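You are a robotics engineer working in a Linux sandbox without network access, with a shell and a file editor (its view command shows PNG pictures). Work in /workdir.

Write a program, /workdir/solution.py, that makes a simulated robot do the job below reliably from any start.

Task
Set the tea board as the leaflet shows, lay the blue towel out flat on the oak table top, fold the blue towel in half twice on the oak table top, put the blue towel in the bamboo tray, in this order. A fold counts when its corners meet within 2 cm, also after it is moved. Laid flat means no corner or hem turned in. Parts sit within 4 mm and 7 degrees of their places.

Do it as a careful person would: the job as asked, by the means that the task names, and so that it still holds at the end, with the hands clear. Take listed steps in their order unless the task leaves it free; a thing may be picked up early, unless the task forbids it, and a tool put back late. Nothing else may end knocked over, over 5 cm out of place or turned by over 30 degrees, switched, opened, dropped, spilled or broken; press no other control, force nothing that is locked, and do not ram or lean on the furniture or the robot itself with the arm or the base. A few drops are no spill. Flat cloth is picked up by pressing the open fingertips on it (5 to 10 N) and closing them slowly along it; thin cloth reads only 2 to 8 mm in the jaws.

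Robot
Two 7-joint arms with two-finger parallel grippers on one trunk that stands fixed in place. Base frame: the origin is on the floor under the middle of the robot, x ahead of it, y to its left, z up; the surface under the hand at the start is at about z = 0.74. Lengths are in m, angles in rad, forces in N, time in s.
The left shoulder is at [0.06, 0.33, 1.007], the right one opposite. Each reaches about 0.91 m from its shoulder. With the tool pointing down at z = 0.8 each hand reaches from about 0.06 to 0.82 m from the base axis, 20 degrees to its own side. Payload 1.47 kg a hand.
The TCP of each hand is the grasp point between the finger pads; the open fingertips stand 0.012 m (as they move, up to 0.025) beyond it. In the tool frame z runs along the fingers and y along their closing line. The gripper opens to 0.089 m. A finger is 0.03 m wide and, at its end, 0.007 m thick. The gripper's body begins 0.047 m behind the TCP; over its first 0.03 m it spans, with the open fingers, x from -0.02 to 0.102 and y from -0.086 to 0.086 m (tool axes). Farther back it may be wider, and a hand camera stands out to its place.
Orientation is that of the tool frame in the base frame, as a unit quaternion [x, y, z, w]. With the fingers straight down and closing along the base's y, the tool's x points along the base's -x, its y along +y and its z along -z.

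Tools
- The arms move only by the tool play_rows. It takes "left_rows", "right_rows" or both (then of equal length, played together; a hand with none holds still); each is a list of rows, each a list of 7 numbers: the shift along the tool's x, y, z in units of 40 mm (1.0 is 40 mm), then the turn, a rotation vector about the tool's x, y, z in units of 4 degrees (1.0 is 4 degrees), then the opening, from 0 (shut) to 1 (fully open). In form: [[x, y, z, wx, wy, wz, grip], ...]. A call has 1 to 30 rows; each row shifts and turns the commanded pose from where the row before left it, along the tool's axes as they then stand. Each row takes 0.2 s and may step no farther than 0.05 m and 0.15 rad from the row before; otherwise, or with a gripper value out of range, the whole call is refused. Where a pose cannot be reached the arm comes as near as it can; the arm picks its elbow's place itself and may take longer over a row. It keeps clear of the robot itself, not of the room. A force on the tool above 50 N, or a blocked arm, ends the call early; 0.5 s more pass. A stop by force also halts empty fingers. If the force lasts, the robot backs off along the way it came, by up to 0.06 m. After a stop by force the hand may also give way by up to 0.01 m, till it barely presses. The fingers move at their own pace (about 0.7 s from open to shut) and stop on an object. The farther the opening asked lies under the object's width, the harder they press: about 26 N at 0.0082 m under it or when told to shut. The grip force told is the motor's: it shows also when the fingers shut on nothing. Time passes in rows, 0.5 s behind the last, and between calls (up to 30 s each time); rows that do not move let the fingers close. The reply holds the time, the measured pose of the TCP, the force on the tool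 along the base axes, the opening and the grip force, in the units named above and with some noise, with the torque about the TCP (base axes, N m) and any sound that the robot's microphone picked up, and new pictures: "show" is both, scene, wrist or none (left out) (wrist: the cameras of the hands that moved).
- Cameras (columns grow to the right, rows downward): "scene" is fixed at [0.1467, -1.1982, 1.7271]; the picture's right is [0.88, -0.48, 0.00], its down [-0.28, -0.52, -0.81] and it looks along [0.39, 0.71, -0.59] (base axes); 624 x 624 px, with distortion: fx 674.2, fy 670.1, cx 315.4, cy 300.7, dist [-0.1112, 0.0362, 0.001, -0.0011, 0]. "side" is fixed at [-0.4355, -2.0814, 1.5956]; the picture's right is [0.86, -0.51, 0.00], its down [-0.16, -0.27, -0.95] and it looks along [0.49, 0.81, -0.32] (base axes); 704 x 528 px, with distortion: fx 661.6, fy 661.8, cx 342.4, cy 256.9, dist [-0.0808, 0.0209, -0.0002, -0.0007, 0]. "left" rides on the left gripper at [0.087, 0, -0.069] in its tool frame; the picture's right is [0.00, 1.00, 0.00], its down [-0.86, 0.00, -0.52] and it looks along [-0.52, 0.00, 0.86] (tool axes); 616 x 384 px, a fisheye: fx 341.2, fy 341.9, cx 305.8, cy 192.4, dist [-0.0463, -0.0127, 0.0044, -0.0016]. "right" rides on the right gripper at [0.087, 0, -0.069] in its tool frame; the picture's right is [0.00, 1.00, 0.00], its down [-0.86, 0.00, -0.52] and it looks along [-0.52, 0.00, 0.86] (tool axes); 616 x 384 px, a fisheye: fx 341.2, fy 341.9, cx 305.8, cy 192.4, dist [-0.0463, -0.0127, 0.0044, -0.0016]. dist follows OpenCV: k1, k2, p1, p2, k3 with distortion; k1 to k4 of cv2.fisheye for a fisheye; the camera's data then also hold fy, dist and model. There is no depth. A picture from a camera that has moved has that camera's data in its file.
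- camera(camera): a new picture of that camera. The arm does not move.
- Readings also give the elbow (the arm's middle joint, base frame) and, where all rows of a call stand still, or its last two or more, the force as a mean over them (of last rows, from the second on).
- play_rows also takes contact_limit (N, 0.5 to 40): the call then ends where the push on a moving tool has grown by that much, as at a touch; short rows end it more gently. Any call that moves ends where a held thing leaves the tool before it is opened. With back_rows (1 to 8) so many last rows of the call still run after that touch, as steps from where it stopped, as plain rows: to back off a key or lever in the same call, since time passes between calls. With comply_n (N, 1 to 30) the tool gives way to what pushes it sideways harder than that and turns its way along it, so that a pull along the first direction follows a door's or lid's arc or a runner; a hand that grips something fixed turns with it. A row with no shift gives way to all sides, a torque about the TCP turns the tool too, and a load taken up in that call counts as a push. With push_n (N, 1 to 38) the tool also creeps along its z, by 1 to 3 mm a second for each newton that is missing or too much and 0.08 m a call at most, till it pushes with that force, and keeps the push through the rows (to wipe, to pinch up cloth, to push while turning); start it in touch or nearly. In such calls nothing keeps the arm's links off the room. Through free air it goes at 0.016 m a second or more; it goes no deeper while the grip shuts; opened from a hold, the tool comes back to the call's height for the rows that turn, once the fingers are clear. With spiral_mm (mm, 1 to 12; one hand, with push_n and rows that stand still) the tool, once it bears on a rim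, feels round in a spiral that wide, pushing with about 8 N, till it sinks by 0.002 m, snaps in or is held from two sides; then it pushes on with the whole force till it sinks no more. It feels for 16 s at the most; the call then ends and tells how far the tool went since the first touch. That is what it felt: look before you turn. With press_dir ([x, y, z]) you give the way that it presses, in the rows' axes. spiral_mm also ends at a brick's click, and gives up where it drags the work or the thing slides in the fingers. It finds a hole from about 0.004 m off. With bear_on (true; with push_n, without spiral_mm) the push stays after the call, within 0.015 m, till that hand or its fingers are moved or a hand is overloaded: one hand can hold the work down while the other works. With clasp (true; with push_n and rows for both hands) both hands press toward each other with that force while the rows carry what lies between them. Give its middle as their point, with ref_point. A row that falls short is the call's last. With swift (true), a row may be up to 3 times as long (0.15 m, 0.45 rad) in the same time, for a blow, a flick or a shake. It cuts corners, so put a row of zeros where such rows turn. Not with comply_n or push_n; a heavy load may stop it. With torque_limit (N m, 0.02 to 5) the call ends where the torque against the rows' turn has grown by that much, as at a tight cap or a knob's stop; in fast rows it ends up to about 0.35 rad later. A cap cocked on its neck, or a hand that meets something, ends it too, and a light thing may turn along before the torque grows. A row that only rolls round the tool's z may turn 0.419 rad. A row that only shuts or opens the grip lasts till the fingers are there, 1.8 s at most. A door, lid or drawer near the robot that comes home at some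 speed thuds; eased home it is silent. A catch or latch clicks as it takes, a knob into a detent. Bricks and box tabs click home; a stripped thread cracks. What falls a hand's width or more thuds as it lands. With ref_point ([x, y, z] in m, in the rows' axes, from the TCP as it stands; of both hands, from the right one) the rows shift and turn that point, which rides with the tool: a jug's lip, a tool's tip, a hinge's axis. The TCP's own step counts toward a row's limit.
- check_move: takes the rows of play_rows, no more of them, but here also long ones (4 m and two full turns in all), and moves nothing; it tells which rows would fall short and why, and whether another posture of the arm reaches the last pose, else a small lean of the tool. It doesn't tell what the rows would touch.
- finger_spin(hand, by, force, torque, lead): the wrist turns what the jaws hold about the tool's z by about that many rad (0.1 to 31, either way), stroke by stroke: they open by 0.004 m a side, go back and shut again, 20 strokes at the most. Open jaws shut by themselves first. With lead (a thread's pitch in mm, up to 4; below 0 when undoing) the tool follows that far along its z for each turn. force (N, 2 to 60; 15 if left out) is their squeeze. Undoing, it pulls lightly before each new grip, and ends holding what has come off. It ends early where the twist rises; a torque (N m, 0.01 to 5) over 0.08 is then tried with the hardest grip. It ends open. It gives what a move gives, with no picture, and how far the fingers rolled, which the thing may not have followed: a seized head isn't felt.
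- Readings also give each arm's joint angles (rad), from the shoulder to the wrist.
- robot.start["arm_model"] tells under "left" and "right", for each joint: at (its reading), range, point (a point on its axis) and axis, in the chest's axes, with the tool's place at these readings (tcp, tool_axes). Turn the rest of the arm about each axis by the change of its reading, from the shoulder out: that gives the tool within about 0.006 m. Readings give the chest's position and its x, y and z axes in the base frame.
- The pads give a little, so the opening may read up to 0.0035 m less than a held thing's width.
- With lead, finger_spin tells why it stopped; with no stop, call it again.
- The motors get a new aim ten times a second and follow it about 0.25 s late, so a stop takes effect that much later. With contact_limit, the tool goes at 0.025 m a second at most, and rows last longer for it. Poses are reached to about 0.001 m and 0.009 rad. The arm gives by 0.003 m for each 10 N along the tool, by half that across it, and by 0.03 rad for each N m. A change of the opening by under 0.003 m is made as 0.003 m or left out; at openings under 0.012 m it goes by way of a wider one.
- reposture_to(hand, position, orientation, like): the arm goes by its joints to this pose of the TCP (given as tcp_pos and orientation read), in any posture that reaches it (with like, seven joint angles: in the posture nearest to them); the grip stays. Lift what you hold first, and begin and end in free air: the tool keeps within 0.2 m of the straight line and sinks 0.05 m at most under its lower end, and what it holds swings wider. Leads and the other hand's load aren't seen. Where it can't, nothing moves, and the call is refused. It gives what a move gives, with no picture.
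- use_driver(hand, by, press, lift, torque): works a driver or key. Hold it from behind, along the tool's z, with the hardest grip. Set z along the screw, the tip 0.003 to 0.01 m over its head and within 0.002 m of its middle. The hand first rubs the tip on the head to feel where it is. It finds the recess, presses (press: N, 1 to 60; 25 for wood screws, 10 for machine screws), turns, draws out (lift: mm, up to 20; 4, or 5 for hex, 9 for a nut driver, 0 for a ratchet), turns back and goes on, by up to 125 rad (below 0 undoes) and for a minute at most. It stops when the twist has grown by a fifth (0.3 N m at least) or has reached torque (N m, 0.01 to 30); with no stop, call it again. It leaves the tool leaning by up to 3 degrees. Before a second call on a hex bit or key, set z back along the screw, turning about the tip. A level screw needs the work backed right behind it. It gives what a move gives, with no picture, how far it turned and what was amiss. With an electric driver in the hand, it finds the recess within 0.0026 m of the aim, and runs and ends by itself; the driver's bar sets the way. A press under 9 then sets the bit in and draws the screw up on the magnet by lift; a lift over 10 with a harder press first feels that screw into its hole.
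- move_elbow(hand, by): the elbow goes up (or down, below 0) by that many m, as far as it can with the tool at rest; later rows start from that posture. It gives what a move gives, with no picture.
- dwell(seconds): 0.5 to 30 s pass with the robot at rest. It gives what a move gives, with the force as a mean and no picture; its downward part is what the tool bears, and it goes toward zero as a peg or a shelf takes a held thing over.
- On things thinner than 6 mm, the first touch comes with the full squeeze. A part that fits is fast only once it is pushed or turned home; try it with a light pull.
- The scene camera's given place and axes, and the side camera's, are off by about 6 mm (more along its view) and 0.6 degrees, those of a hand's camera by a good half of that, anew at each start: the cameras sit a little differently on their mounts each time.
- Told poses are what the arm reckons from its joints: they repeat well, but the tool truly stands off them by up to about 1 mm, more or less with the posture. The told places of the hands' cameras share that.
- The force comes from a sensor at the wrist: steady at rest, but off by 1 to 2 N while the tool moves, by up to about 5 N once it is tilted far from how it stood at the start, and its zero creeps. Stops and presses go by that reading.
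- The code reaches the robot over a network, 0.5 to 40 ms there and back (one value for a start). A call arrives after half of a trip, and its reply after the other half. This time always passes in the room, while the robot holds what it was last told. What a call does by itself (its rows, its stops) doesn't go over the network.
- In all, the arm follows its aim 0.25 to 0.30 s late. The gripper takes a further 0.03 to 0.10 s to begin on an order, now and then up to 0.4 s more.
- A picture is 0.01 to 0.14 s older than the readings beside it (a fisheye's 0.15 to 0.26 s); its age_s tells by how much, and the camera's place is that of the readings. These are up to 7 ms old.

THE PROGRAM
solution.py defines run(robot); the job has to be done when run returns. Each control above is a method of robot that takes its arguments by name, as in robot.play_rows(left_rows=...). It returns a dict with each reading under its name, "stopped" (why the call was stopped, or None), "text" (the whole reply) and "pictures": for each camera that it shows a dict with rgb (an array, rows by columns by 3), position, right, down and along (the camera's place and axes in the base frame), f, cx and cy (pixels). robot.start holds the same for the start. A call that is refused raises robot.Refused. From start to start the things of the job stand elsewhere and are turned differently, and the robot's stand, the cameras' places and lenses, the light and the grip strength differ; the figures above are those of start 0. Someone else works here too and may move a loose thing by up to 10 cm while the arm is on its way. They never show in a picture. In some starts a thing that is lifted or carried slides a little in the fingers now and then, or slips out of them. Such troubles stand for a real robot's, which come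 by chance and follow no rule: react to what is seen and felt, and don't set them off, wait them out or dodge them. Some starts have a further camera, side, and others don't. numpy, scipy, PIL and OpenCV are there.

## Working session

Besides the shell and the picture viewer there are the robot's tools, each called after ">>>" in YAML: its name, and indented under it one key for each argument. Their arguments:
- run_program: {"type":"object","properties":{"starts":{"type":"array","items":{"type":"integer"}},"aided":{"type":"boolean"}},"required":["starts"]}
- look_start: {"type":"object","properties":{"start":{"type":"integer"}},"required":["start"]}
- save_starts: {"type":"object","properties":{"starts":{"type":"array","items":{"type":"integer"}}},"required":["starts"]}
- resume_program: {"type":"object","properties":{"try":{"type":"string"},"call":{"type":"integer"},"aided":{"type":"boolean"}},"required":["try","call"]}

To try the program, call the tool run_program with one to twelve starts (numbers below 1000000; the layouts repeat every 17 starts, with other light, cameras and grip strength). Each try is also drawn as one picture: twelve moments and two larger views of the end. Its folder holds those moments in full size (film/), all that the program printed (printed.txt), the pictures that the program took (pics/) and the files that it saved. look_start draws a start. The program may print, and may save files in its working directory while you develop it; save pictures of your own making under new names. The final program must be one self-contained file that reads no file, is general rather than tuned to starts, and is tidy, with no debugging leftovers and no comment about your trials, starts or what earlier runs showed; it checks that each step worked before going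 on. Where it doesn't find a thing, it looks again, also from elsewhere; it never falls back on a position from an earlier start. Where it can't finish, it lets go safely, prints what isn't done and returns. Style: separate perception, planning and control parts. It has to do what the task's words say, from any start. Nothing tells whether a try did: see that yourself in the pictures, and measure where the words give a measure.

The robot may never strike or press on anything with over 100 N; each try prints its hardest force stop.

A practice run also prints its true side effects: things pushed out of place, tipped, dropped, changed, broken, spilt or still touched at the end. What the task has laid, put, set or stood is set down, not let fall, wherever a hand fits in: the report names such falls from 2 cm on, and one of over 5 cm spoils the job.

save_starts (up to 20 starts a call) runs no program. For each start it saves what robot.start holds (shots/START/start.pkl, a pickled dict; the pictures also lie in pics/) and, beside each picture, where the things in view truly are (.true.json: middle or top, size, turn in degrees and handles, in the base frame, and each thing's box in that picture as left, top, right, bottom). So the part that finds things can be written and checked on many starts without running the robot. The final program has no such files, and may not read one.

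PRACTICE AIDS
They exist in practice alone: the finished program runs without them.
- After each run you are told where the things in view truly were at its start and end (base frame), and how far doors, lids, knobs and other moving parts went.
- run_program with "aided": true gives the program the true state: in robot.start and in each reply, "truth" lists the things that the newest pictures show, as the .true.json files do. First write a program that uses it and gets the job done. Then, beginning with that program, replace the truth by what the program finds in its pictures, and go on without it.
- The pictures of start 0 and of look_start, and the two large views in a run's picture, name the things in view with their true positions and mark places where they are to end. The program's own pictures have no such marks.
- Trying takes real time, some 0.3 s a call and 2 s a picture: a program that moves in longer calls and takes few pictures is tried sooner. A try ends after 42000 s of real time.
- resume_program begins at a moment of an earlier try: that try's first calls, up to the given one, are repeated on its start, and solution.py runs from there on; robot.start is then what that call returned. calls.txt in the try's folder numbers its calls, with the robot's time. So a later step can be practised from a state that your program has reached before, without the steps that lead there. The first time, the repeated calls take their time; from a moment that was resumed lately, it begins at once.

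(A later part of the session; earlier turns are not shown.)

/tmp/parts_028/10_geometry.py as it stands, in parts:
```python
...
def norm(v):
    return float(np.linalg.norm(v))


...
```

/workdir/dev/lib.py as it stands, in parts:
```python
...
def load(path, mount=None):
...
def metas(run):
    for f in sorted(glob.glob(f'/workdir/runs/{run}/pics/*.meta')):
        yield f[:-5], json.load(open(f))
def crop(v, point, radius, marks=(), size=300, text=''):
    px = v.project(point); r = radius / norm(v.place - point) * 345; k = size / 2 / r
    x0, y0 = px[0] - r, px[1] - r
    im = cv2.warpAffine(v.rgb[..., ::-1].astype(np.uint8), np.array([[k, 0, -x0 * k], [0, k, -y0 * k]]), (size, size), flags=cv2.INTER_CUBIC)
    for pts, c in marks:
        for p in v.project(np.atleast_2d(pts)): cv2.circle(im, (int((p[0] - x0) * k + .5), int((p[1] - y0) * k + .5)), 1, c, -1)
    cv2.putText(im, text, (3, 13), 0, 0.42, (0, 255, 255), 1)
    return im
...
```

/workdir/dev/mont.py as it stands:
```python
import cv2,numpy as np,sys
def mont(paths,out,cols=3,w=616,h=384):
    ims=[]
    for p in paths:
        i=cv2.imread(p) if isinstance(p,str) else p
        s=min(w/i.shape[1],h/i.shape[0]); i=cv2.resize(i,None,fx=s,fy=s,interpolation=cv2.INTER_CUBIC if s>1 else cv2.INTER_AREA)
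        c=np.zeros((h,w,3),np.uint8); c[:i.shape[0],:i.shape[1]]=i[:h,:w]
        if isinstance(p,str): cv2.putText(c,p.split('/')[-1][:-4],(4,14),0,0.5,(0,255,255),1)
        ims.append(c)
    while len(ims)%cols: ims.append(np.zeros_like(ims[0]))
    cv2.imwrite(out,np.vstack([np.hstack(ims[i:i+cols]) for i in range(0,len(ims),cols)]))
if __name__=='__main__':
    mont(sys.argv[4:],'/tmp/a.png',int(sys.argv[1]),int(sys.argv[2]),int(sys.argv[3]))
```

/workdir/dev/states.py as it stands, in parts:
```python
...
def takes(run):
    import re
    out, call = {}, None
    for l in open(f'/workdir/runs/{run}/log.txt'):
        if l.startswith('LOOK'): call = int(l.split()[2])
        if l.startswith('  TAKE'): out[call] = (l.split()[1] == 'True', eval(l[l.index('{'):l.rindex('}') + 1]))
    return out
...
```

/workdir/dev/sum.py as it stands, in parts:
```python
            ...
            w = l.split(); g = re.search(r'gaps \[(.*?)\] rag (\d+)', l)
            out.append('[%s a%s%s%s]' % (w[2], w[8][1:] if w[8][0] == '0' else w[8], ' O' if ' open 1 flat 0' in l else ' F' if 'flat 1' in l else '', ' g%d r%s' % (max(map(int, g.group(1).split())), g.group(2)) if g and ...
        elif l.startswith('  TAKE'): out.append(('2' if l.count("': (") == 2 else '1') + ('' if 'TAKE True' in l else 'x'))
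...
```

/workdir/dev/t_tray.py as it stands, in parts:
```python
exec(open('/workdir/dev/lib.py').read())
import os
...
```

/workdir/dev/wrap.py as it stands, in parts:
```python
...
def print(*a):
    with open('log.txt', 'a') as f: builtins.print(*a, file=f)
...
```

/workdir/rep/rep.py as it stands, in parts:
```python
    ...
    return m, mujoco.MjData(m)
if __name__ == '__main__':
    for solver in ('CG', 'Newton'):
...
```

View /tmp/a.png

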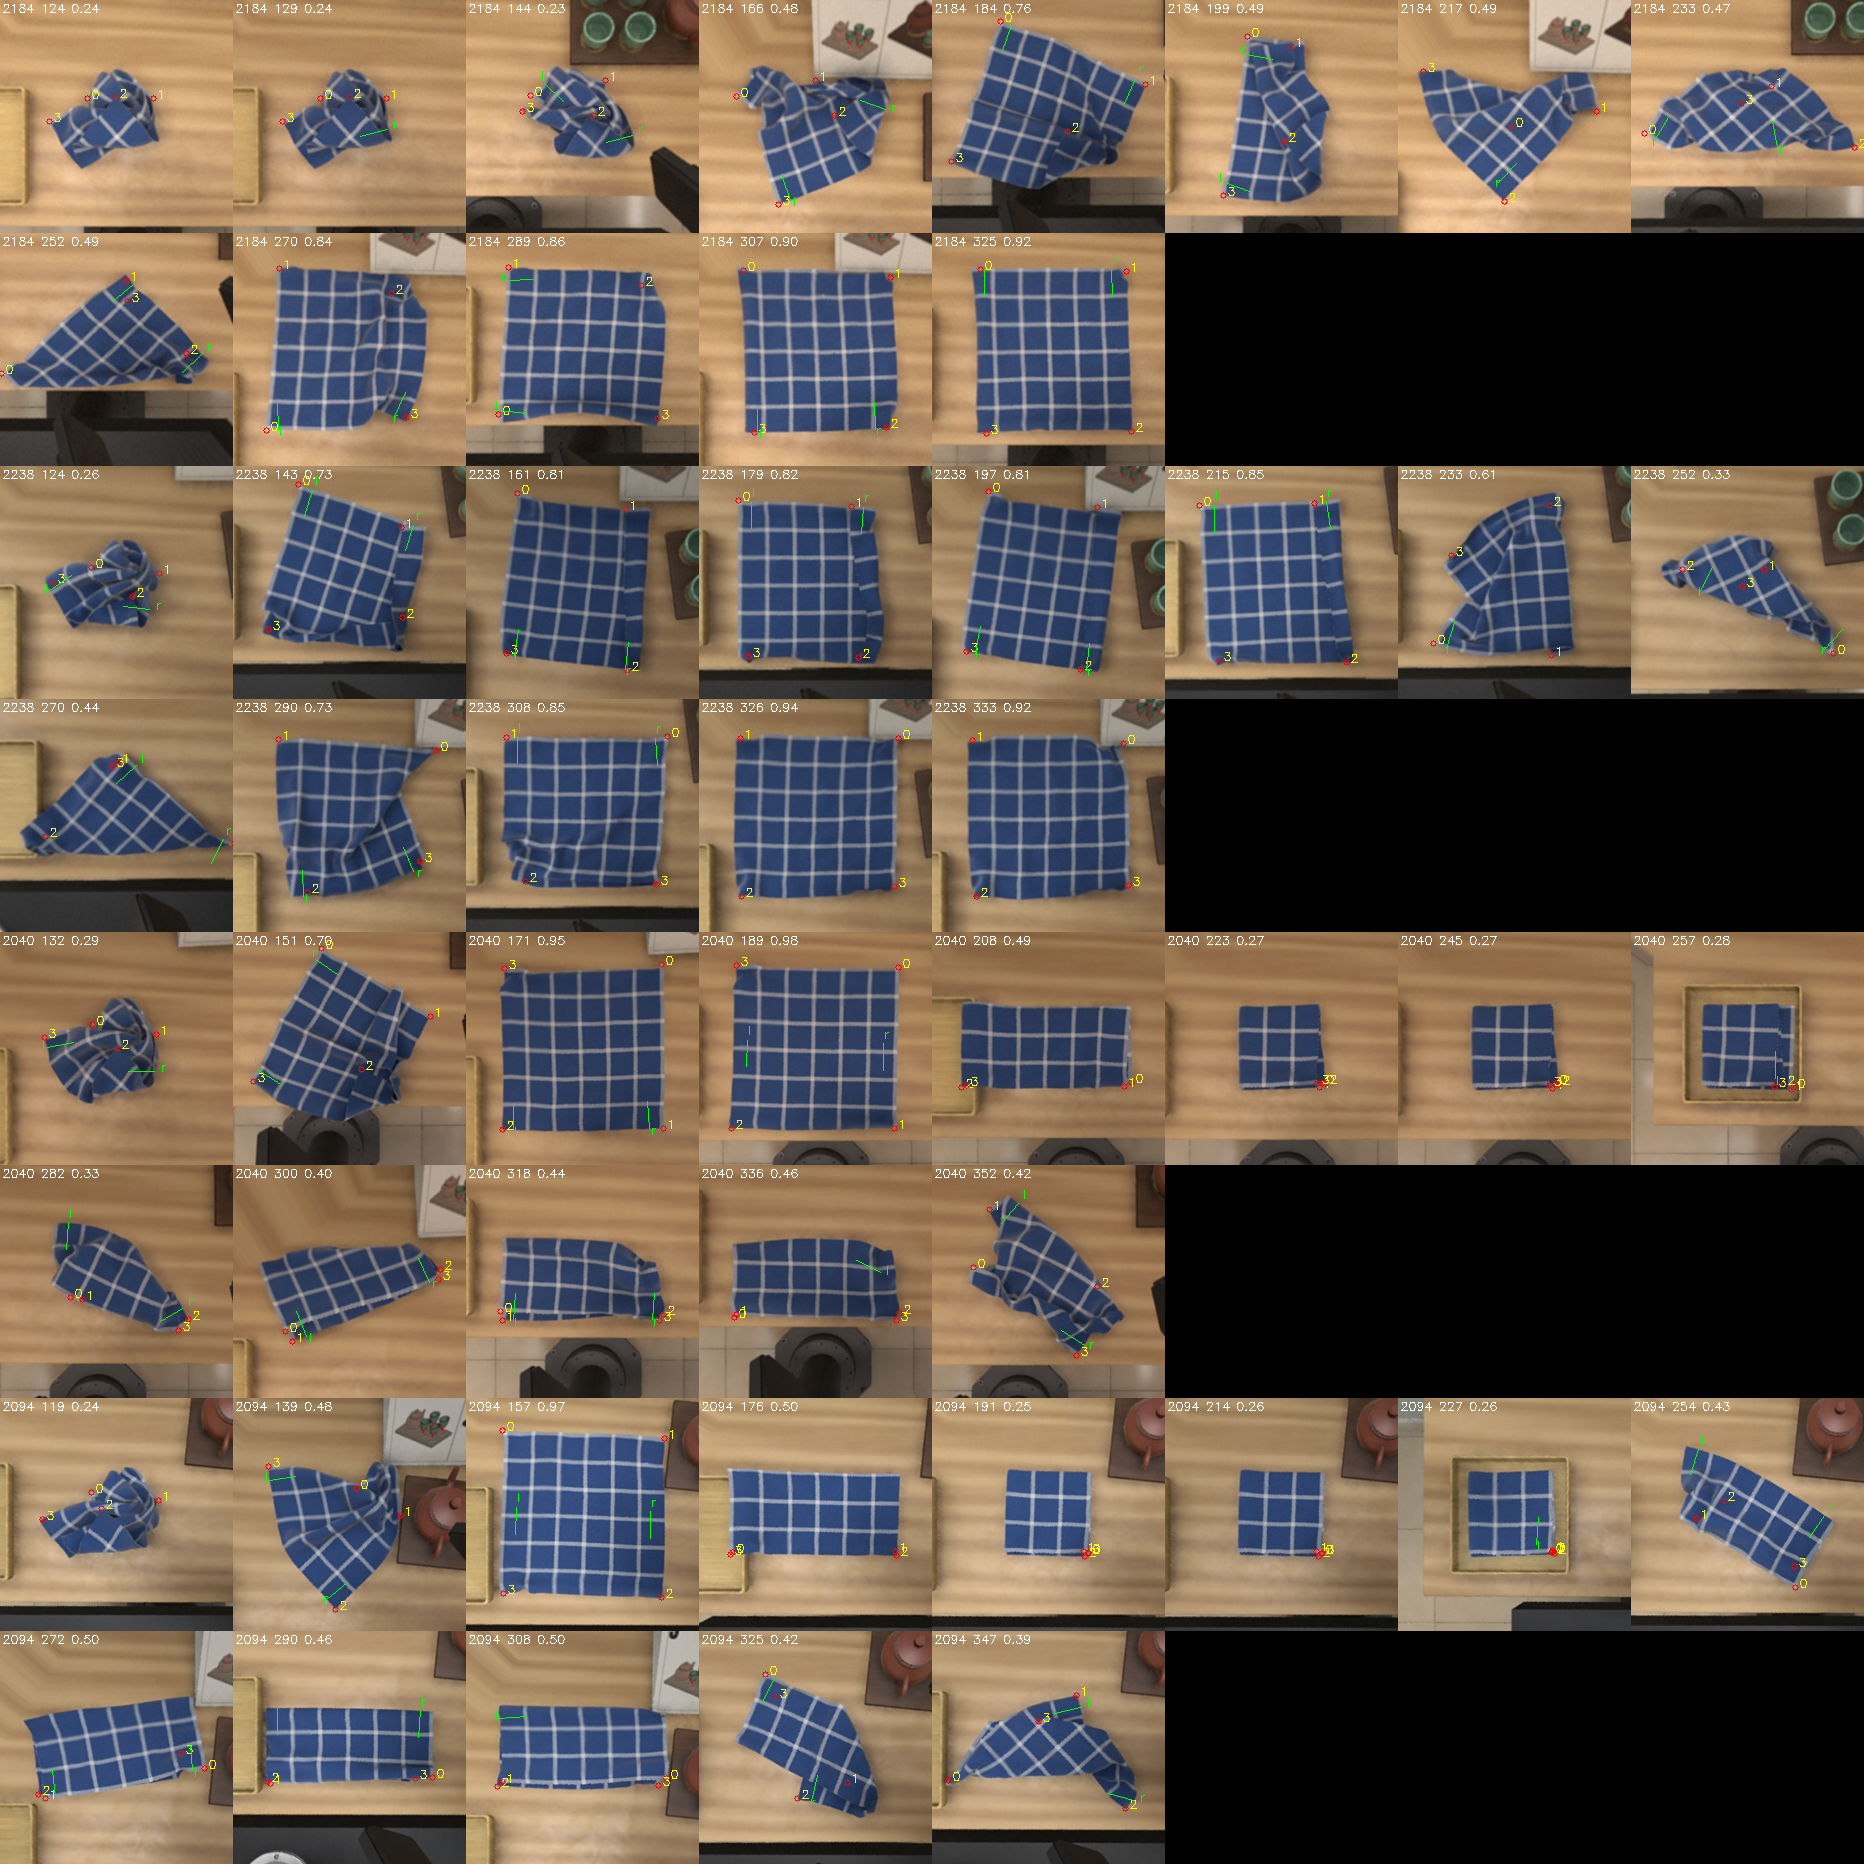

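```bash
cd /workdir; cat > dev/trans.py <<'E'
exec(open('/workdir/dev/lib.py').read())
import re, os
def parse(run):
    rows, cur = [], None
    for l in open(f'/workdir/runs/{run}/log.txt'):
        if l.startswith('LOOK') and '[[' in l:
            C = np.array(eval(l[l.index('[['):])); area = float(l.split('area ')[1].split()[0]); call = int(l.split()[2]); real = int(l.split()[6])
            op = float(l.split('| open ')[1].split()[0])
            new = dict(run=run, call=call, area=area, open=op, C=C, real=real, flat='flat 1' in l, isopen='open 1 flat' in l, line=l, ev=[], holds=None, fold=False, lay=False)
            if cur: cur['next'] = new; rows.append(cur)
            cur = new
        elif cur is not None:
            if l.startswith('  TAKE'): cur['ok'] = l.split()[1] == 'True'; cur['holds'] = eval(l[l.index('{'):l.rindex('}') + 1]); cur['turn'] = float(l.split()[3])
            elif l.startswith('LAY'): cur['lay'] = True
            elif l.startswith('SPREAD'): cur['fold'] = True
            elif l.startswith('    '): cur['ev'].append(l.strip())
    return rows
def all_rows(prefixes):
    return [r for p in prefixes for d in sorted(glob.glob(f'/workdir/runs/{p}_start*')) for r in parse(os.path.basename(d))]
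def kind(r):
    C = r['C'][:, :2]; H = [np.array(h[0]) for h in r['holds'].values()]
    near = [[i for i in range(4) if norm(C[i] - h) < 0.05] for h in H]
    if len(H) == 1: return '1:' + ('c' if len(near[0]) == 1 else 'cc' if near[0] else '-')
    if any(len(n) > 1 for n in near): return '2:multi'
    if all(near): return '2:adj' if (near[0][0] - near[1][0]) % 2 else '2:diag'
    return '2:one' if any(near) else '2:none'
if __name__ == '__main__':
    R = [r for r in all_rows(sys.argv[1:]) if r['lay'] and not r['fold'] and r['holds'] and r.get('ok') and any(e.startswith('hang') for e in r['ev'])]
    bins = (0, .3, .55, .8, .92, 2)
    for lo, hi in zip(bins, bins[1:]):
        print('area', lo, hi)
        G = {}
        for r in R:
            if lo <= r['area'] < hi: G.setdefault(kind(r), []).append(r)
        for k, g in sorted(G.items()):
            lost = [not any(e.startswith('lay_down True') for e in r['ev']) for r in g]
            print('  %-8s n %2d lost %d flat %d' % (k, len(g), sum(lost), sum(r['next']['flat'] for r in g)), ' '.join('%d%s' % (100 * r['next']['area'], '!' * l) for r, l in sorted(zip(g, lost), key=lambda x: x[0]['next']['area'])))
E
python3 dev/trans.py 032 033 038 039 045
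```

```text
area 0 0.3
  1:-      n  6 lost 0 flat 0 22 24 25 27 31 42
  1:c      n  4 lost 0 flat 0 41 52 56 61
  1:cc     n 28 lost 0 flat 0 26 28 28 32 34 34 34 35 37 38 38 41 41 41 42 43 43 45 45 46 46 47 48 49 50 50 59 65
  2:adj    n 13 lost 1 flat 0 36! 43 73 74 77 78 78 79 79 81 81 83 95
  2:diag   n  8 lost 0 flat 0 31 32 43 49 49 52 54 56
  2:multi  n  4 lost 0 flat 0 30 30 32 32
  2:none   n  2 lost 0 flat 0 34 55
  2:one    n 19 lost 1 flat 0 26! 35 41 50 51 52 56 59 61 63 67 68 70 71 71 71 84 85 87
area 0.3 0.55
  1:-      n  7 lost 0 flat 0 24 30 33 33 39 42 43
  1:c      n  5 lost 0 flat 0 31 39 41 47 52
  1:cc     n 16 lost 1 flat 0 30 30 32 35 37 37 39 41 41 45 47 47 50! 50 51 55
  2:adj    n 44 lost 1 flat 2 38 45 47 49 55 62 67 68! 72 76 76 76 77 77 78 79 80 83 84 85 86 86 86 87 89 89 90 90 91 91 92 92 93 97 97 97 98 98 98 98 98 98 99 99
  2:diag   n  6 lost 0 flat 0 34 45 46 48 48 66
  2:multi  n 19 lost 2 flat 0 28! 28 36! 39 41 45 45 46 47 47 49 51 52 53 53 65 75 85 98
  2:none   n  7 lost 1 flat 0 28! 34 48 49 50 50 56
  2:one    n 32 lost 2 flat 0 24! 25! 38 39 40 41 44 46 46 47 49 49 53 53 56 59 59 61 61 63 64 65 66 66 67 67 67 69 70 75 78 86
area 0.55 0.8
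  1:c      n  1 lost 0 flat 0 32
  2:adj    n 49 lost 5 flat 10 33! 49! 50! 65! 68 72 74! 76 80 83 87 88 89 90 90 92 92 93 94 94 95 96 96 96 97 97 97 97 97 97 98 98 98 98 98 98 98 99 99 99 99 99 99 99 99 99 100 100 100
  2:multi  n  3 lost 0 flat 2 65 100 101
  2:one    n  6 lost 1 flat 0 45! 60 78 86 87 92
area 0.8 0.92
  2:adj    n 40 lost 1 flat 4 43! 62 79 81 83 83 85 88 90 91 93 94 95 96 96 96 96 97 97 97 97 97 97 97 97 97 98 98 98 98 98 99 99 99 99 99 99 99 99 99
  2:one    n  4 lost 0 flat 0 94 95 98 99
area 0.92 2
  1:c      n  1 lost 0 flat 0 37
  2:adj    n 71 lost 2 flat 12 66! 70! 89 91 93 93 95 95 95 96 96 96 96 96 96 97 97 97 97 97 97 97 97 97 97 97 97 97 97 97 98 98 98 98 98 98 98 98 98 98 98 98 98 98 98 99 99 99 99 99 99 99 99 99 99 99 99 99 99 99 99 100 100 100 100 100 100 100 100 100 101
```

```bash
cd /workdir; cat > dev/last.py <<'E'
exec(open('/workdir/dev/trans.py').read().split("if __name__")[0])
rows = all_rows(sys.argv[1:])
by = {}
for r in rows: by.setdefault(r['run'], []).append(r)
for run, R in by.items():
    s = ''; t0 = R[0]['real']
    for r in R:
        n = r['next']
        if r['fold']: s += ' F(%d)' % (r['real'] - t0); t0 = n['real']; continue
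        if r['lay']:
            if not r.get('ok'): s += ' x'; continue
            s += ' %s%d' % ('L' if len(r['holds']) == 2 else 'k', 100 * n['area']) + '!' * (not any(e.startswith('lay_down True') for e in r['ev']))
        elif any(e.startswith('smooth_hem') for e in r['ev']): s += ' h'
        elif any(e.startswith('smooth') for e in r['ev']): s += ' c'
        else: s += ' .'
        if n['flat']: s += '*'
    print(run[:3], run[9:], s[:230])
E
python3 dev/last.py 033 038 039 045
```

```text
033 1530  L71 L99* F(763) . k30 L49
033 1532  L43 L97 h h c L99 c L93 L93 L97 h c* F(2601) .
033 1535  L87 L98 h c* F(911) . k46 L53
033 1548  L85 L95 h c c* F(1042) . .
033 1551  L59 L97 h c L99 h c L99 h h c L97 h h c
033 1555  L32 L63 L98 h c* F(1499) . k28
033 1567  L32 L68! L80 L81 L79
033 1571  x k41 L97 h c* F(978) . .
033 1574  L98 h* F(538) . . k41 L76
033 1587  L56 L68 L45! L86 L94 L99* F(2242) . .
033 1592  L81 L94 h c c L97 h h c h c L100 L99 h* F(2450) . .
033 1594  L79 L100* F(777) . k34 L76 L97 c
038 1615  L26! L61 L98 c L100* F(1679) . .
038 1633  L84 L96 L98* F(1329) . . k41
038 1651  L78 L89 L99 c* F(1383) . k28 L30
038 1669  L54 L97 c* F(944) . . k38 . L49
038 1688  L89 L98 L70! L99 c* F(1510) . .
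038 1707  x k56 L78 L99 L100 c* F(1440) k32 L24! L43
038 1725  x k27 x L51 L92 L100* F(1794) k47
038 1744  L93 L97 h c* F(1007) . . . k45 L39
038 1762  L83 L99 c* F(980) k37 L45 L98 c h
038 1781  L79 L92 L97 h* F(1068) . k47 L61 L97 h* F(1430) . .
038 1799  L77 L99* F(864) . . x k41 .
038 1817  L36! L48 L86 L98 L96 L98
039 1836  L68 L97* F(741) . k50 L65 L60 L90 L97 h c h L99* F(2510) . .
039 1855  L77 L87 L97 h L99 h c c h h L97 L99* F(2226) . . . k31 L25! L32 k30
039 1874  L31 L34 k39 L45 L48 L51 k41 L44 L53 L78 L94 L95 h h c
039 1893  L52 L75 L98 h c c* F(1325) . x k35 L28! L41 x L56 L100* F(1913) . .
039 1912  L67 L98* F(823) k52 L69 L93 h h h L99* F(1374) . k50! L28! L30 k39 L66 L65!
039 1931  L98 h c L96 h h h h c L99 c* F(1531) . . k34 . L49 L98 h* F(1626) k55 L87 L98 h* F(998)
039 1950  L71 L96 h c L99* F(1133) . . k65 . L86 L97 L96 h L100 c* F(2375) . .
039 1969  L89 L98 h* F(710) . k41 L38 L83 L99 h c h h h L98 L97 h h* F(2293) . . k45 L46
039 1988  L55 L33! L67 L99* F(1475) . k38 L47 L67 L76 L99* F(2034) k41 L59
039 2009  L56 L98 L97 h h L91 L96 h L99 c* F(2204) . . . k37 . L48 L36! L52
039 2028  L86 L97 h c L98 h c* F(1228) . k49 L59 L95 h c L95 h h h c h L96 h c c L95 h h h c c
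045 2040  L71 L97 L99* F(1339) . . . k32 L41 L45 L47 k43
045 2076  L79 x x L90 L97 c c L101 c* F(1833) . . . k43 . L70 L100 c* F(1742) . k30
045 2094  L49 L98* F(1048) . . . k43 . L50 L46 L50 k42 L39
045 2112  L34 L62 L98* F(1439) . . . . . k34 . L56 L65 L101* F(2573) .
045 2130  L91 L99 h* F(945) . . . k35 . L53 L65 L98 L97 L98* F(2857) .
045 2148  L35 L67 L72 L96 h c L98 L99 h* F(2320) . . . k39 L41 L72 L92 L95
045 2166  x k61 L92 L98 h* F(1344) . . k37 L85 L98 h c h L97 h h* F(1981) k50 L66
045 2184  x k24 L50 L78 L49! L49 k47 L49 L85 L88 L91 L93
045 2202  L52 L66 L99 c* F(1338) . . . k47 . L53 L99 c* F(1595) . . k51 L67
045 2220  L98 h c h h c L99 c L99 c L99 c L98 c L89 L90 L97 c k37 L47
045 2238  L73 L83 L83 L83 L85 L62 k32 L46 L75 L88 L96 h
```

```bash
cd /workdir; sed -n 1,87p parts/10_geometry.py; sed -n 1,75p parts/40_plan.py; cat dev/scoops.py; python3 dev/scoops.py 038 039 045
```

```text
# ---------------------------------------------------------------- geometry

TOOL_DOWN = np.diag([-1.0, 1.0, -1.0])
CAMERA_IN_TOOL = np.array([0.087, 0.0, -0.069])
CAMERA_TILT = 0.543                 # between the hand camera's axis and the fingers
CAMERA_AXES = np.array([[0.0, 1.0, 0.0], [-math.cos(CAMERA_TILT), 0.0, -math.sin(CAMERA_TILT)],
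                        [-math.sin(CAMERA_TILT), 0.0, math.cos(CAMERA_TILT)]])      # right, down, along
MAX_OPENING = 0.089
SHOULDER = {"left": np.array([0.06, 0.33, 1.007]), "right": np.array([0.06, -0.33, 1.007])}
OTHER = {"left": "right", "right": "left"}
UP = np.array([0.0, 0.0, 1.0])


def norm(v):
    return float(np.linalg.norm(v))


def unit(v):
    return np.asarray(v, float) / max(norm(v), 1e-9)


def heading(angle):
    return np.array([math.cos(angle), math.sin(angle)])


def angle_of(v):
    return math.atan2(v[1], v[0])


def left_of(v):
    return np.array([-v[1], v[0]])


def wrap(angle, period=2 * math.pi):
    return (angle + period / 2) % period - period / 2


def turned(points, angle):
    c, s = math.cos(angle), math.sin(angle)
    return np.asarray(points, float) @ np.array([[c, s], [-s, c]])


def at(xy, z):
    """Points of the plane, lifted to the height z."""
    xy = np.asarray(xy, float)[..., :2]
    return np.concatenate([xy, np.broadcast_to(z, xy.shape[:-1])[..., None]], -1)


@dataclass
class Pose:
    """A tool pose. With no lean the fingers point down; yaw is not wrapped.

    At yaw 0 the jaws close along y and the camera is on the robot's side.
    lean is the way that the fingers swing out, its length the angle.
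    """
    p: np.ndarray
    yaw: float
    lean: np.ndarray = field(default_factory=lambda: np.zeros(2))

    @property
    def axes(self):
        swing = Rotation.from_rotvec([self.lean[1], -self.lean[0], 0.0])
        return (swing * Rotation.from_euler("z", self.yaw)).as_matrix() @ TOOL_DOWN

    @staticmethod
    def from_axes(p, axes, yaw_near):
        lean = unit(axes[:2, 2]) * math.acos(np.clip(-axes[2, 2], -1, 1))
        twist = Pose(p, 0.0, lean).axes.T @ axes
        yaw = -math.atan2(twist[1, 0], twist[0, 0])
        return Pose(np.array(p, float), yaw_near + wrap(yaw - yaw_near), lean)

    def toward(self, other, t):
        return Pose(self.p + t * (other.p - self.p), self.yaw + t * (other.yaw - self.yaw),
                    self.lean + t * (other.lean - self.lean))

    def at_height(self, z):
        return replace(self, p=at(self.p, z))

    def shifted(self, by):
        return replace(self, p=self.p + by)


def finger_reach(opening):
    """How far the fingertips stand beyond the TCP; they swing out as they close."""
    return float(np.interp(opening, [0.0, 0.03, 0.05, 0.07, MAX_OPENING], [0.025, 0.0248, 0.0228, 0.0185, 0.012]))


# ---------------------------------------------------------------- planning: room for the hand

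EASY_STRETCH, FULL_STRETCH = 0.6, 0.635


def body_points(thing):
    """Points on a part's outside."""
    kind, rim = thing.kind, spokes(20)
    if kind is POT:
        line = np.vstack([SPOUT_LINE + [0.004, 0.003], (HANDLE_LINE + [0.004, 0.003]) * [-1, 1]])
        levels = ((0.035, 0.012), (0.043, 0.025), (0.041, 0.042), (0.032, 0.064), (0.015, 0.064))
        extra = [at(line[:, :1] * heading(thing.spout), line[:, 1])]
    elif kind is LID:
        levels, extra = ((0.029, 0.009), (0.018, 0.015), (0.007, 0.032)), []
    else:
        levels = [(kind.radius, kind.height * share) for share in (0.4, 0.7, 1.0)] + [(0.012, kind.height)]
        extra = []
    return thing.foot + np.vstack([at(rim * radius, z) for radius, z in levels] + extra)


def board_points(board):
    local = plane_grid(-BOARD_SIZE / 2, BOARD_SIZE / 2 + 0.001, 0.01295).reshape(-1, 2)
    rings = [board.point(seat + spokes(20) * outer, RING_TOP) for seat, _, outer in RINGS]
    return np.vstack([board.point(local)] + rings)


def hand_boxes(opening):
    """The hand as boxes (low and high corner) in the tool's frame, for its side toward +y."""
    tip, half = finger_reach(opening), opening / 2
    return np.array([[[-0.015, half, tip - 0.014], [0.015, half + 0.007, tip]],
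                     [[-0.015, half, tip - 0.036], [0.015, half + 0.011, tip - 0.014]],
                     [[-0.018, half, -0.047], [0.018, half + 0.03, tip - 0.036]],
                     [[-0.02, 0.0, -0.08], [0.04, max(0.06, half + 0.042), -0.047]],
                     [[0.04, 0.0, -0.12], [0.112, 0.027, -0.047]],
                     [[-0.07, 0.0, -0.26], [0.06, 0.06, -0.08]]])


def hand_room(pose, opening, clutter):
    """The least distance between the hand and any of the points."""
    local = (clutter[np.linalg.norm(clutter[:, :2] - pose.p[:2], axis=1) < 0.22] - pose.p) @ pose.axes
    local[:, 1] = abs(local[:, 1])
    boxes = hand_boxes(opening)
    outside = np.maximum(boxes[:, 0] - local[:, None], local[:, None] - boxes[:, 1])
    gaps = np.linalg.norm(np.maximum(outside, 0), axis=-1) + np.minimum(outside.max(-1), 0)
    return float(gaps.min(initial=0.1))


def yaw_range(hand, place):
    """The yaws that the last joint allows with some to spare, over a place."""
    bearing = angle_of(place[:2] - SHOULDER[hand][:2])
    return (bearing - 6.0, bearing - 0.2) if hand == "right" else (bearing + 0.2, bearing + 6.0)


def allowed_yaw(hand, place, wish):
    return float(np.clip(wish, *yaw_range(hand, place)))


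def wrist_allows(hand, pose):
    """Leaning uses up some of the last joint's range."""
    low, high = yaw_range(hand, pose.p)
    return low <= pose.yaw - norm(pose.lean) and pose.yaw + norm(pose.lean) <= high


def easy_posture(hand, pose, swing=0.0):
    """Rough joint angles for a pose, with the elbow up or swung outward, and no joint near its end."""
    bearing, stretch = angle_of(pose.p[:2] - SHOULDER[hand][:2]), arm_stretch(hand, pose)
    mirror = 1 if hand == "right" else -1
    return [mirror * bearing + 0.7 * swing, 3.6 * stretch - 1.5, -swing, 3.6 - 3.7 * stretch, -swing, 1.2,
            float(np.clip(mirror * (bearing - pose.yaw) - math.pi + 0.6 * swing, -2.9, 2.9))]


def arm_stretch(hand, pose):
    """How far the wrist is from the shoulder; the arm is straight at about 0.65."""
    along = pose.axes[:, 2]
import sys, glob, re, numpy as np
def C(l): return np.array(eval(l[l.rindex('[['):])) * 1000 - [0, 0, 740]
for run in sys.argv[1:]:
    for r in sorted(glob.glob('/workdir/runs/%s_start*' % run)):
        for l in open(r + '/log.txt'):
            if l.startswith('LOOK') and '[[' in l: a = C(l)
            if 'come_to_scoop' in l:
                foot = 1000 * float(re.search(r'foot=array\(\[[^,]*, *([-0-9.]*)', l)[1]); over = 1000 * float(re.search(r'over=(?:np.float64\()?([0-9.]*)', l)[1])
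            if l.startswith('   SNAP 2scoop') and '[[' in l:
                b = C(l); o = np.argsort(-a[:, 1])[:2]; o = o[np.argsort(a[o, 2])]
                print(r[-13:], 'over %4.1f' % over, 'op %.1f' % (1000 * float(l.split()[3])), ' | '.join('y %3d z %2d -> dy %3d z %2d' % (a[i, 1] - foot, a[i, 2], b[i, 1] - a[i, 1], b[i, 2]) for i in o))
038_start1615 over 23.8 op 2.8 y  22 z 18 -> dy -13 z 39 | y  26 z 19 -> dy -16 z 43
038_start1633 over 22.9 op 2.8 y  21 z 15 -> dy   0 z 30 | y  23 z 27 -> dy  -6 z 38
038_start1651 over 16.6 op 2.0 y   4 z 27 -> dy   0 z 28 | y  16 z 34 -> dy  -4 z 37
038_start1669 over 24.2 op 2.4 y  14 z 13 -> dy   0 z 24 | y  19 z 26 -> dy  -9 z 37
038_start1688 over 22.4 op 2.4 y  24 z 18 -> dy -13 z 40 | y  23 z 20 -> dy -15 z 42
038_start1744 over 16.9 op 0.0 y  23 z  8 -> dy   0 z  8 | y  21 z 11 -> dy   0 z 11
038_start1744 over 17.5 op 0.0 y  23 z  8 -> dy   0 z  8 | y  21 z 11 -> dy   0 z 11
038_start1744 over 17.2 op 0.0 y  22 z  8 -> dy   0 z  8 | y  21 z 11 -> dy   0 z 11
038_start1781 over 22.2 op 1.9 y  25 z  9 -> dy   2 z 21 | y  27 z 21 -> dy  -9 z 34
038_start1781 over 28.5 op 2.7 y  30 z 18 -> dy -18 z 34 | y  23 z 23 -> dy -11 z 32
038_start1799 over 21.8 op 2.4 y  18 z 27 -> dy  -6 z 33 | y  21 z 31 -> dy  -6 z 38
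039_start1836 over 23.3 op 2.8 y  16 z 33 -> dy  -9 z 35 | y  20 z 40 -> dy -12 z 36
039_start1836 over 23.5 op 2.8 y  23 z 19 -> dy  -6 z 30 | y  20 z 22 -> dy  -8 z 32
039_start1855 over 22.2 op 2.5 y  20 z 27 -> dy -13 z 39 | y  20 z 34 -> dy -14 z 41
039_start1893 over 20.5 op 1.9 y  17 z 36 -> dy -18 z 34 | y  15 z 36 -> dy -20 z 35
039_start1893 over 24.0 op 2.8 y  -4 z 20 -> dy  -1 z 20 | y  19 z 34 -> dy   1 z 34
039_start1912 over 22.0 op 2.0 y  21 z 31 -> dy -20 z 38 | y  12 z 31 -> dy -19 z 31
039_start1931 over 19.3 op 2.8 y  15 z 28 -> dy  -6 z 32 | y  16 z 29 -> dy  -6 z 34
039_start1950 over 22.8 op 2.7 y  15 z 26 -> dy  -4 z 34 | y  18 z 34 -> dy  -4 z 40
039_start1950 over 20.0 op 2.4 y  10 z 40 -> dy   2 z 39 | y  11 z 41 -> dy  -1 z 38
039_start1969 over 19.2 op 1.5 y  17 z 27 -> dy  -9 z 32 | y  17 z 29 -> dy  -6 z 36
039_start1969 over 18.5 op 2.4 y  16 z 29 -> dy -11 z 37 | y  16 z 30 -> dy -10 z 42
039_start1988 over 20.3 op 2.6 y  23 z 18 -> dy -11 z 39 | y  17 z 27 -> dy -15 z 37
039_start2009 over 18.7 op 2.7 y  11 z 21 -> dy   0 z 22 | y  17 z 30 -> dy  -5 z 39
039_start2028 over 17.9 op 3.6 y  12 z 22 -> dy  -3 z 37 | y  18 z 26 -> dy   1 z 36
045_start2040 over 19.7 op 2.4 y   9 z 32 -> dy   0 z 31 | y  15 z 35 -> dy   1 z 37
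045_start2076 over 24.4 op 2.7 y   2 z 48 -> dy  -5 z 47 | y   9 z 50 -> dy  -4 z 50
045_start2076 over 24.7 op 0.0 y  19 z 35 -> dy -33 z 34 | y  18 z 36 -> dy -51 z 12
045_start2094 over 21.7 op 2.9 y  20 z 21 -> dy  -1 z 30 | y  20 z 30 -> dy  -2 z 35
045_start2112 over 20.3 op 2.0 y  21 z 21 -> dy  -9 z 36 | y  14 z 29 -> dy -12 z 40
045_start2112 over 21.9 op 2.9 y  24 z 17 -> dy  -9 z 36 | y  18 z 28 -> dy  -9 z 38
045_start2112 over 25.0 op 2.9 y  18 z 19 -> dy   1 z 30 | y  24 z 25 -> dy   0 z 36
045_start2130 over 21.4 op 2.8 y  19 z 27 -> dy  -4 z 38 | y  22 z 29 -> dy  -4 z 40
045_start2130 over 21.9 op 2.8 y   2 z 23 -> dy   1 z 23 | y  15 z 46 -> dy  -6 z 45
045_start2148 over 17.5 op 2.1 y  18 z 18 -> dy  -9 z 32 | y  18 z 25 -> dy -13 z 39
045_start2148 over 17.6 op 2.1 y  21 z 13 -> dy  -4 z 25 | y  24 z 21 -> dy -12 z 40
045_start2148 over 18.8 op 2.1 y  20 z 12 -> dy   0 z 22 | y  25 z 20 -> dy  -7 z 36
045_start2166 over 21.1 op 2.0 y  21 z 28 -> dy  -9 z 37 | y  17 z 33 -> dy -10 z 40
045_start2166 over 20.0 op 0.0 y  22 z 31 -> dy -20 z 32 | y  20 z 32 -> dy -21 z 32
045_start2202 over 21.9 op 2.9 y  18 z 20 -> dy  -4 z 30 | y  22 z 24 -> dy  -6 z 37
045_start2202 over 22.5 op 2.2 y  12 z 30 -> dy  -3 z 35 | y  20 z 34 -> dy  -5 z 39
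045_start2202 over 21.0 op 1.1 y  17 z 33 -> dy -17 z 42 | y  21 z 38 -> dy -21 z 44
```

```bash
cd /workdir; cat parts/50_control.py parts/60_station.py parts/00_head.py
```

```text
# ---------------------------------------------------------------- control

class Arms:
    """Turns poses into rows, and keeps the newest readings."""

    ROW_TIME = 0.2
    ROW_TURN = 0.145

    def __init__(self, robot):
        self.robot = robot
        self.reading = robot.start
        self.yaw = {"left": 0.0, "right": 0.0}
        self.grip = {hand: min(1.0, self.opening(hand) / MAX_OPENING) for hand in self.yaw}

    def pose(self, hand):
        axes = Rotation.from_quat(self.reading[hand + "_orientation"]).as_matrix()
        return Pose.from_axes(self.reading[hand + "_tcp_pos"], axes, self.yaw[hand])

    def opening(self, hand):
        return self.reading[hand + "_opening"]

    def force(self, hand):
        return np.array(self.reading[hand + "_force"])

    def move(self, paths, speed=0.22, openings=None, rest=0, **options):
        """Takes the hands through their waypoints together; True if nothing stopped them."""
        tracks = {hand: [self.pose(hand)] for hand in paths}
        for goals in zip(*paths.values()):
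            legs = [(tracks[hand][-1], goal) for hand, goal in zip(paths, goals)]
            count = max(self._rows_needed(a, b, speed) for a, b in legs)
            for hand, (a, b) in zip(paths, legs):
                tracks[hand] += [a.toward(b, (i + 1) / count) for i in range(count)]
        for hand, width in (openings or {}).items():
            self.grip[hand] = float(np.clip(width / MAX_OPENING, 0, 1))
        tracks = {hand: track + track[-1:] * rest for hand, track in tracks.items()}
        grips = {hand: [self.grip[hand]] * (len(track) - 1) for hand, track in tracks.items()}
        return self.play(tracks, grips, **options)

    def go(self, hand, *waypoints, opening=None, **options):
        openings = None if opening is None else {hand: opening}
        return self.move({hand: waypoints}, openings=openings, **options)

    def jaws(self, openings, rows=1, before=0, after=0, shifts=None, **options):
        """Changes the openings evenly over some rows, while the hands rest or move by their shifts."""
        tracks, grips = {}, {}
        for hand, width in openings.items():
            first, last = self.grip[hand], float(np.clip(width / MAX_OPENING, 0, 1))
            shares = np.clip(np.arange(-before, rows + after + 1) / rows, 0, 1)
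            grips[hand] = [float(np.clip(first + share * (last - first), 0, 1)) for share in shares[1:]]
            tracks[hand] = [self.pose(hand).shifted(share * (shifts[hand] if shifts else 0.0)) for share in shares]
            self.grip[hand] = last
        return self.play(tracks, grips, **options)

    def glide(self, hand, poses, openings):
        """Goes through poses that are a row apart, with an opening for each."""
        grips = [float(width / MAX_OPENING) for width in openings]
        self.grip[hand] = grips[-1]
        return self.play({hand: [self.pose(hand), *poses]}, {hand: grips})

    def play(self, tracks, grips, **options):
        """Plays tracks of poses. Where an arm falls short, it tries again with its elbow raised."""
        done, total, setbacks = 0, len(next(iter(grips.values()))), 0
        while done < total:
            end = min(done + 30, total)
            rows = {hand + "_rows": [self._row(a, b, grip) for a, b, grip in
                                     zip(track[done:end], track[done + 1:], grips[hand][done:])]
                    for hand, track in tracks.items()}
            unhindered = self._call(self.robot.play_rows, **rows, **options)
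            reached = {hand: self._follow(hand, track, done, end) for hand, track in tracks.items()}
            if not unhindered:
                return False
            short = [hand for hand in tracks if hand + " hand out of reach" in self.reading["text"]]
            if short:
                setbacks += 1
                if setbacks > 2:
                    return False
                for hand in short:
                    self.raise_elbow(hand, 0.0)
                end = min(min(reached.values()), total - 1)
                if not self._rejoin({hand: track[end] for hand, track in tracks.items()}):
                    return False
            done = end
        return True

    def raise_elbow(self, hand, leeway=0.13):
        """Turning the hand makes the elbow drift sideways and down; this brings it back."""
        if abs(self.elbow_outward(hand)) > leeway:
            self._call(self.robot.move_elbow, hand=hand, by=0.25)

    def elbow_outward(self, hand):
        """How far the elbow is beside the line from the shoulder to the wrist, away from the trunk."""
        pose = self.pose(hand)
        wrist = pose.p - 0.247 * pose.axes[:, 2] - SHOULDER[hand]
        elbow = np.array(self.reading[hand + "_elbow"]) - SHOULDER[hand]
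        return math.copysign(1, SHOULDER[hand][1]) * elbow[:2] @ left_of(unit(wrist[:2]))

    def wound_up(self, hand):
        return max(abs(angle) for angle in self.reading[hand + "_joint angles"][0:5:2]) > 2.2

    def reposture(self, hand, pose, swing=0.0):
        """Goes to a pose in free air by the joints, into an easy posture."""
        arrived = self._call(self.robot.reposture_to, hand=hand, position=pose.p.tolist(),
                             orientation=Rotation.from_matrix(pose.axes).as_quat().tolist(), like=easy_posture(hand, pose, swing))
        if arrived:
            self.yaw[hand] = pose.yaw
        return arrived

    def _call(self, control, **arguments):
        """True if a call ran to its end. One that is refused may have been broken off, so the readings are renewed."""
        try:
            self.reading = control(**arguments)
        except self.robot.Refused:
            self.reading = self.robot.dwell(seconds=0.5)
            return False
        return not self.reading["stopped"]

    def _follow(self, hand, track, first, last):
        """The index of the pose that the hand has come to; it also tells the yaw's whole turns."""
        here = self.pose(hand)
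        index = min(range(last, first - 1, -1),
                    key=lambda i: norm(track[i].p - here.p) + 0.1 * abs(wrap(track[i].yaw - here.yaw)))
        self.yaw[hand] = track[index].yaw
        return index

    def _rejoin(self, poses):
        rows = {}
        for hand, goal in poses.items():
            steps = [self.pose(hand).toward(goal, t) for t in np.linspace(0, 1, 5)]
            rows[hand + "_rows"] = [self._row(a, b, self.grip[hand]) for a, b in zip(steps, steps[1:])]
        return self._call(self.robot.play_rows, **rows) and "out of reach" not in self.reading["text"]

    def _rows_needed(self, a, b, speed):
        turn = abs(b.yaw - a.yaw) + norm(b.lean - a.lean)
        return max(1, math.ceil(norm(b.p - a.p) / (speed * self.ROW_TIME) - 0.02), math.ceil(turn / self.ROW_TURN))

    @staticmethod
    def _row(a, b, grip):
        shift = a.axes.T @ (b.p - a.p) / 0.04
        turn = Rotation.from_matrix(a.axes.T @ b.axes).as_rotvec() / math.radians(4)
        return [float(v) for v in (*shift, *turn, grip)]


# ---------------------------------------------------------------- the robot at its table

class Unfinished(Exception):
    """A step that could not be done."""


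class Station:
    """The arms, their cameras and what is known of the table."""

    TRAVEL = 0.2            # height over the table at which an empty hand is above everything

    def __init__(self, robot):
        self.robot = robot
        self.arms = Arms(robot)
        self.mounts = {"left": np.zeros(6), "right": np.zeros(6)}
        self.z = 0.74
        self.table = TableMap()

    def view(self, hand):
        picture = self.robot.camera(camera=hand)["pictures"][hand]
        return View(picture, self.arms.pose(hand), self.arms.opening(hand), self.mounts[hand])

    def travel(self, poses, openings=None, rest=0, ceiling=None):
        """Moves empty hands to poses, by way of a height that clears the things on the table."""
        level = self.z + (ceiling or self.TRAVEL)
        for hand in filter(self.arms.wound_up, poses):
            self.unwind(hand)
        for _ in range(2):
            starts = {hand: self.arms.pose(hand) for hand in poses}
            far = any(norm((pose.p - starts[hand].p)[:2]) > 0.02 or abs(pose.yaw - starts[hand].yaw) > 0.2
                      for hand, pose in poses.items())
            stops = [stop for stop in (starts, poses) if far and min(pose.p[2] for pose in stop.values()) < level - 0.005]
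            ways = {hand: [stop[hand].at_height(max(level, stop[hand].p[2])) for stop in stops] + [pose]
                    for hand, pose in poses.items()}
            ways = {hand: [within_reach(hand, pose) for pose in way] for hand, way in ways.items()}
            if self.arms.move(ways, speed=0.24, openings=openings, rest=rest):
                for hand in poses:
                    self.arms.raise_elbow(hand)
                return True
            for hand in poses:
                self.unwind(hand)
        return False

    def unwind(self, hand):
        """Draws an empty hand back into free air and gives its arm an easy posture there."""
        here, home = self.arms.pose(hand), self.home(hand)
        level, out = max(here.p[2], self.z + self.TRAVEL), (here.p - SHOULDER[hand])[:2]
        if not self.arms.go(hand, within_reach(hand, here.at_height(level))) and norm(out) < 0.36:
            roomier = Pose(at(SHOULDER[hand][:2] + 0.36 * unit(out), self.arms.pose(hand).p[2] + 0.02), home.yaw)
            if self.arms.go(hand, roomier, speed=0.025, contact_limit=4):
                self.arms.go(hand, roomier.at_height(level))
        self.arms.go(hand, replace(self.arms.pose(hand), p=(here.p + home.p) / 2).at_height(home.p[2]))
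        self.arms.reposture(hand, home)

    def swing_elbow_out(self, hand):
        """Close to its shoulder, a hand only gets down to the table with the elbow away from the trunk."""
        here = self.arms.pose(hand)
        if norm((here.p - SHOULDER[hand])[:2]) < NEAREST and self.arms.elbow_outward(hand) < 0.02:
            high = here.at_height(self.z + self.TRAVEL)
            if self.arms.go(hand, high) and self.arms.reposture(hand, high, swing=0.45):
                self.arms.go(hand, here, rest=2)

    def home(self, hand, aside=0.0):
        place = np.array([0.36, SHOULDER[hand][1] + math.copysign(aside, SHOULDER[hand][1]), self.z + 0.3])
        return Pose(place, allowed_yaw(hand, place, self.arms.pose(hand).yaw))

    def look_from(self, hand, pose, opening=None, ceiling=None):
        self.travel({hand: pose}, None if opening is None else {hand: opening}, rest=2, ceiling=ceiling)
        return self.view(hand)
"""Set the tea board, then spread the towel, fold it twice and put it in the tray.

The file has four parts: geometry, perception (pictures -> places), planning
(places -> poses) and control (poses -> motion), followed by the job itself.
Lengths are in metres, angles in radians, places in the robot's base frame.
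"""
import itertools
import math
from dataclasses import dataclass, field, replace
from functools import partial

import cv2
import numpy as np
from scipy import ndimage, optimize
from scipy.spatial.transform import Rotation
```

```bash
cd /workdir; for s in 2166 2076 2202; do echo == $s; grep -A1 -E "^[0-9]+ t=.* .*/scoop" runs/045_start$s/trace.txt | grep -v "^--" | sed -e 's/ M\[.*//' -e 's/real=[0-9]* //' -e 's/g\/fold_again\/g\///' -e 's/fold_again\/g\///' | cut -c1-200; done
```

```text
== 2166
217 t=376.6 g/scoop/_call  | l [0.4009, 0.2986, 0.7974] F[-0.1, -0.2, 0.8] op0.0597
        towel [[0.321, -0.006, 0.747], [0.332, 0.276, 0.773], [0.328, 0.28, 0.768], [0.326, -0.006, 0.741]] open 0.49 top 0.781
218 t=380.4 g/scoop/_call  | l [0.4001, 0.257, 0.8038] F[-0.1, -0.3, 0.4] op0.0597
        towel [[0.321, -0.006, 0.747], [0.335, 0.273, 0.778], [0.331, 0.277, 0.777], [0.326, -0.006, 0.741]] open 0.48 top 0.784
229 t=401.6 g/scoop/_call  | l [0.3994, 0.2973, 0.7968] F[0.0, -0.1, 0.5] op0.0601
        towel [[0.322, -0.003, 0.747], [0.334, 0.279, 0.772], [0.332, 0.281, 0.771], [0.326, -0.003, 0.741]] open 0.48 top 0.775
230 t=405.1 g/scoop/_call  | l [0.3983, 0.2567, 0.8039] F[-0.1, -0.2, 0.7] op0.0601
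        towel [[0.322, -0.003, 0.747], [0.332, 0.258, 0.772], [0.33, 0.261, 0.772], [0.326, -0.003, 0.741]] open 0.46 top 0.773
== 2076
249 t=455.1 g/scoop/_call  | l [0.3452, 0.2528, 0.7971] F[0.2, 0.4, 0.2] op0.0597
        towel [[0.277, -0.056, 0.742], [0.277, -0.052, 0.743], [0.28, 0.218, 0.79], [0.292, 0.211, 0.788]] open 0.49 top 0.793
250 t=458.9 g/scoop/_call  | l [0.3456, 0.2054, 0.8051] F[0.3, -0.4, 0.2] op0.0597
        towel [[0.277, -0.056, 0.742], [0.277, -0.052, 0.743], [0.279, 0.214, 0.789], [0.292, 0.206, 0.787]] open 0.48 top 0.792
395 t=745.4 g/scoop/_call  | l [0.3493, 0.2528, 0.7971] F[0.4, -0.2, 0.0] op0.0597
        towel [[0.27, -0.05, 0.746], [0.276, 0.227, 0.776], [0.274, 0.228, 0.775], [0.273, -0.057, 0.745]] open 0.49 top 0.778
396 t=749.1 g/scoop/_call  | l [0.3486, 0.2069, 0.8042] F[0.5, -0.2, 0.5] op0.0597
        towel [[0.27, -0.05, 0.746], [0.278, 0.218, 0.785], [0.276, 0.219, 0.784], [0.273, -0.057, 0.745]] open 0.48 top 0.787
== 2202
214 t=367.5 g/scoop/_call  | l [0.4002, 0.3507, 0.7964] F[-0.3, 0.5, -0.2] op0.0605
        towel [[0.331, 0.328, 0.76], [0.327, 0.053, 0.746], [0.319, 0.045, 0.744], [0.324, 0.332, 0.764]] open 0.50 top 0.776
215 t=371.2 g/scoop/_call  | l [0.3982, 0.3076, 0.8042] F[0.0, 0.6, -0.3] op0.0605
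        towel [[0.333, 0.32, 0.774], [0.327, 0.053, 0.746], [0.319, 0.045, 0.744], [0.326, 0.32, 0.78]] open 0.48 top 0.784
355 t=664.5 g/scoop/_call  | l [0.3986, 0.3515, 0.7966] F[-0.5, 0.3, 0.1] op0.0598
        towel [[0.325, 0.046, 0.757], [0.324, 0.322, 0.77], [0.326, 0.33, 0.774], [0.325, 0.045, 0.741]] open 0.50 top 0.774
356 t=668.3 g/scoop/_call  | l [0.3973, 0.3072, 0.8043] F[-0.4, 0.3, -0.1] op0.0598
        towel [[0.325, 0.046, 0.757], [0.325, 0.318, 0.775], [0.327, 0.323, 0.782], [0.325, 0.045, 0.741]] open 0.49 top 0.782
367 t=689.1 g/scoop/_call  | l [0.4006, 0.35, 0.7968] F[-0.6, 0.5, 0.0] op0.0601
        towel [[0.323, 0.054, 0.757], [0.333, 0.327, 0.773], [0.331, 0.331, 0.778], [0.323, 0.051, 0.741]] open 0.48 top 0.778
368 t=692.8 g/scoop/_call  | l [0.3993, 0.3078, 0.8046] F[-0.4, 0.5, -0.4] op0.0601
        towel [[0.323, 0.053, 0.757], [0.336, 0.309, 0.782], [0.331, 0.309, 0.784], [0.323, 0.051, 0.741]] open 0.45 top 0.784
```

```bash
cd /workdir; python3 - <<'E'
exec(open('/workdir/dev/lib.py').read())
ims=[]
for run,calls in (('045_start2166',(205,235)),('045_start2076',(385,400)),('045_start2202',(358,372))):
    for f,m in metas(run):
        if calls[0]<=m['call']<=calls[1]:
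            t=[t for t in m['truth'] or [] if 'towel' in t['name']]
            if not t: continue
            C=np.array(t[0]['own_corners']); c=C[np.argsort(-C[:,1])[:2]].mean(0)+[0.07,-0.01,0]
            v=load(f, mount=m['mount'] or np.zeros(6))
            ims.append(crop(v,c,0.1,[(C,(0,0,255))],size=380,text='%s %d %s %s'%(run[-4:],m['call'],f[-5:],m['who'][-2:])))
print(len(ims)); mont(ims,'/tmp/a.png',5,380,380)
E
```

```text
18
```

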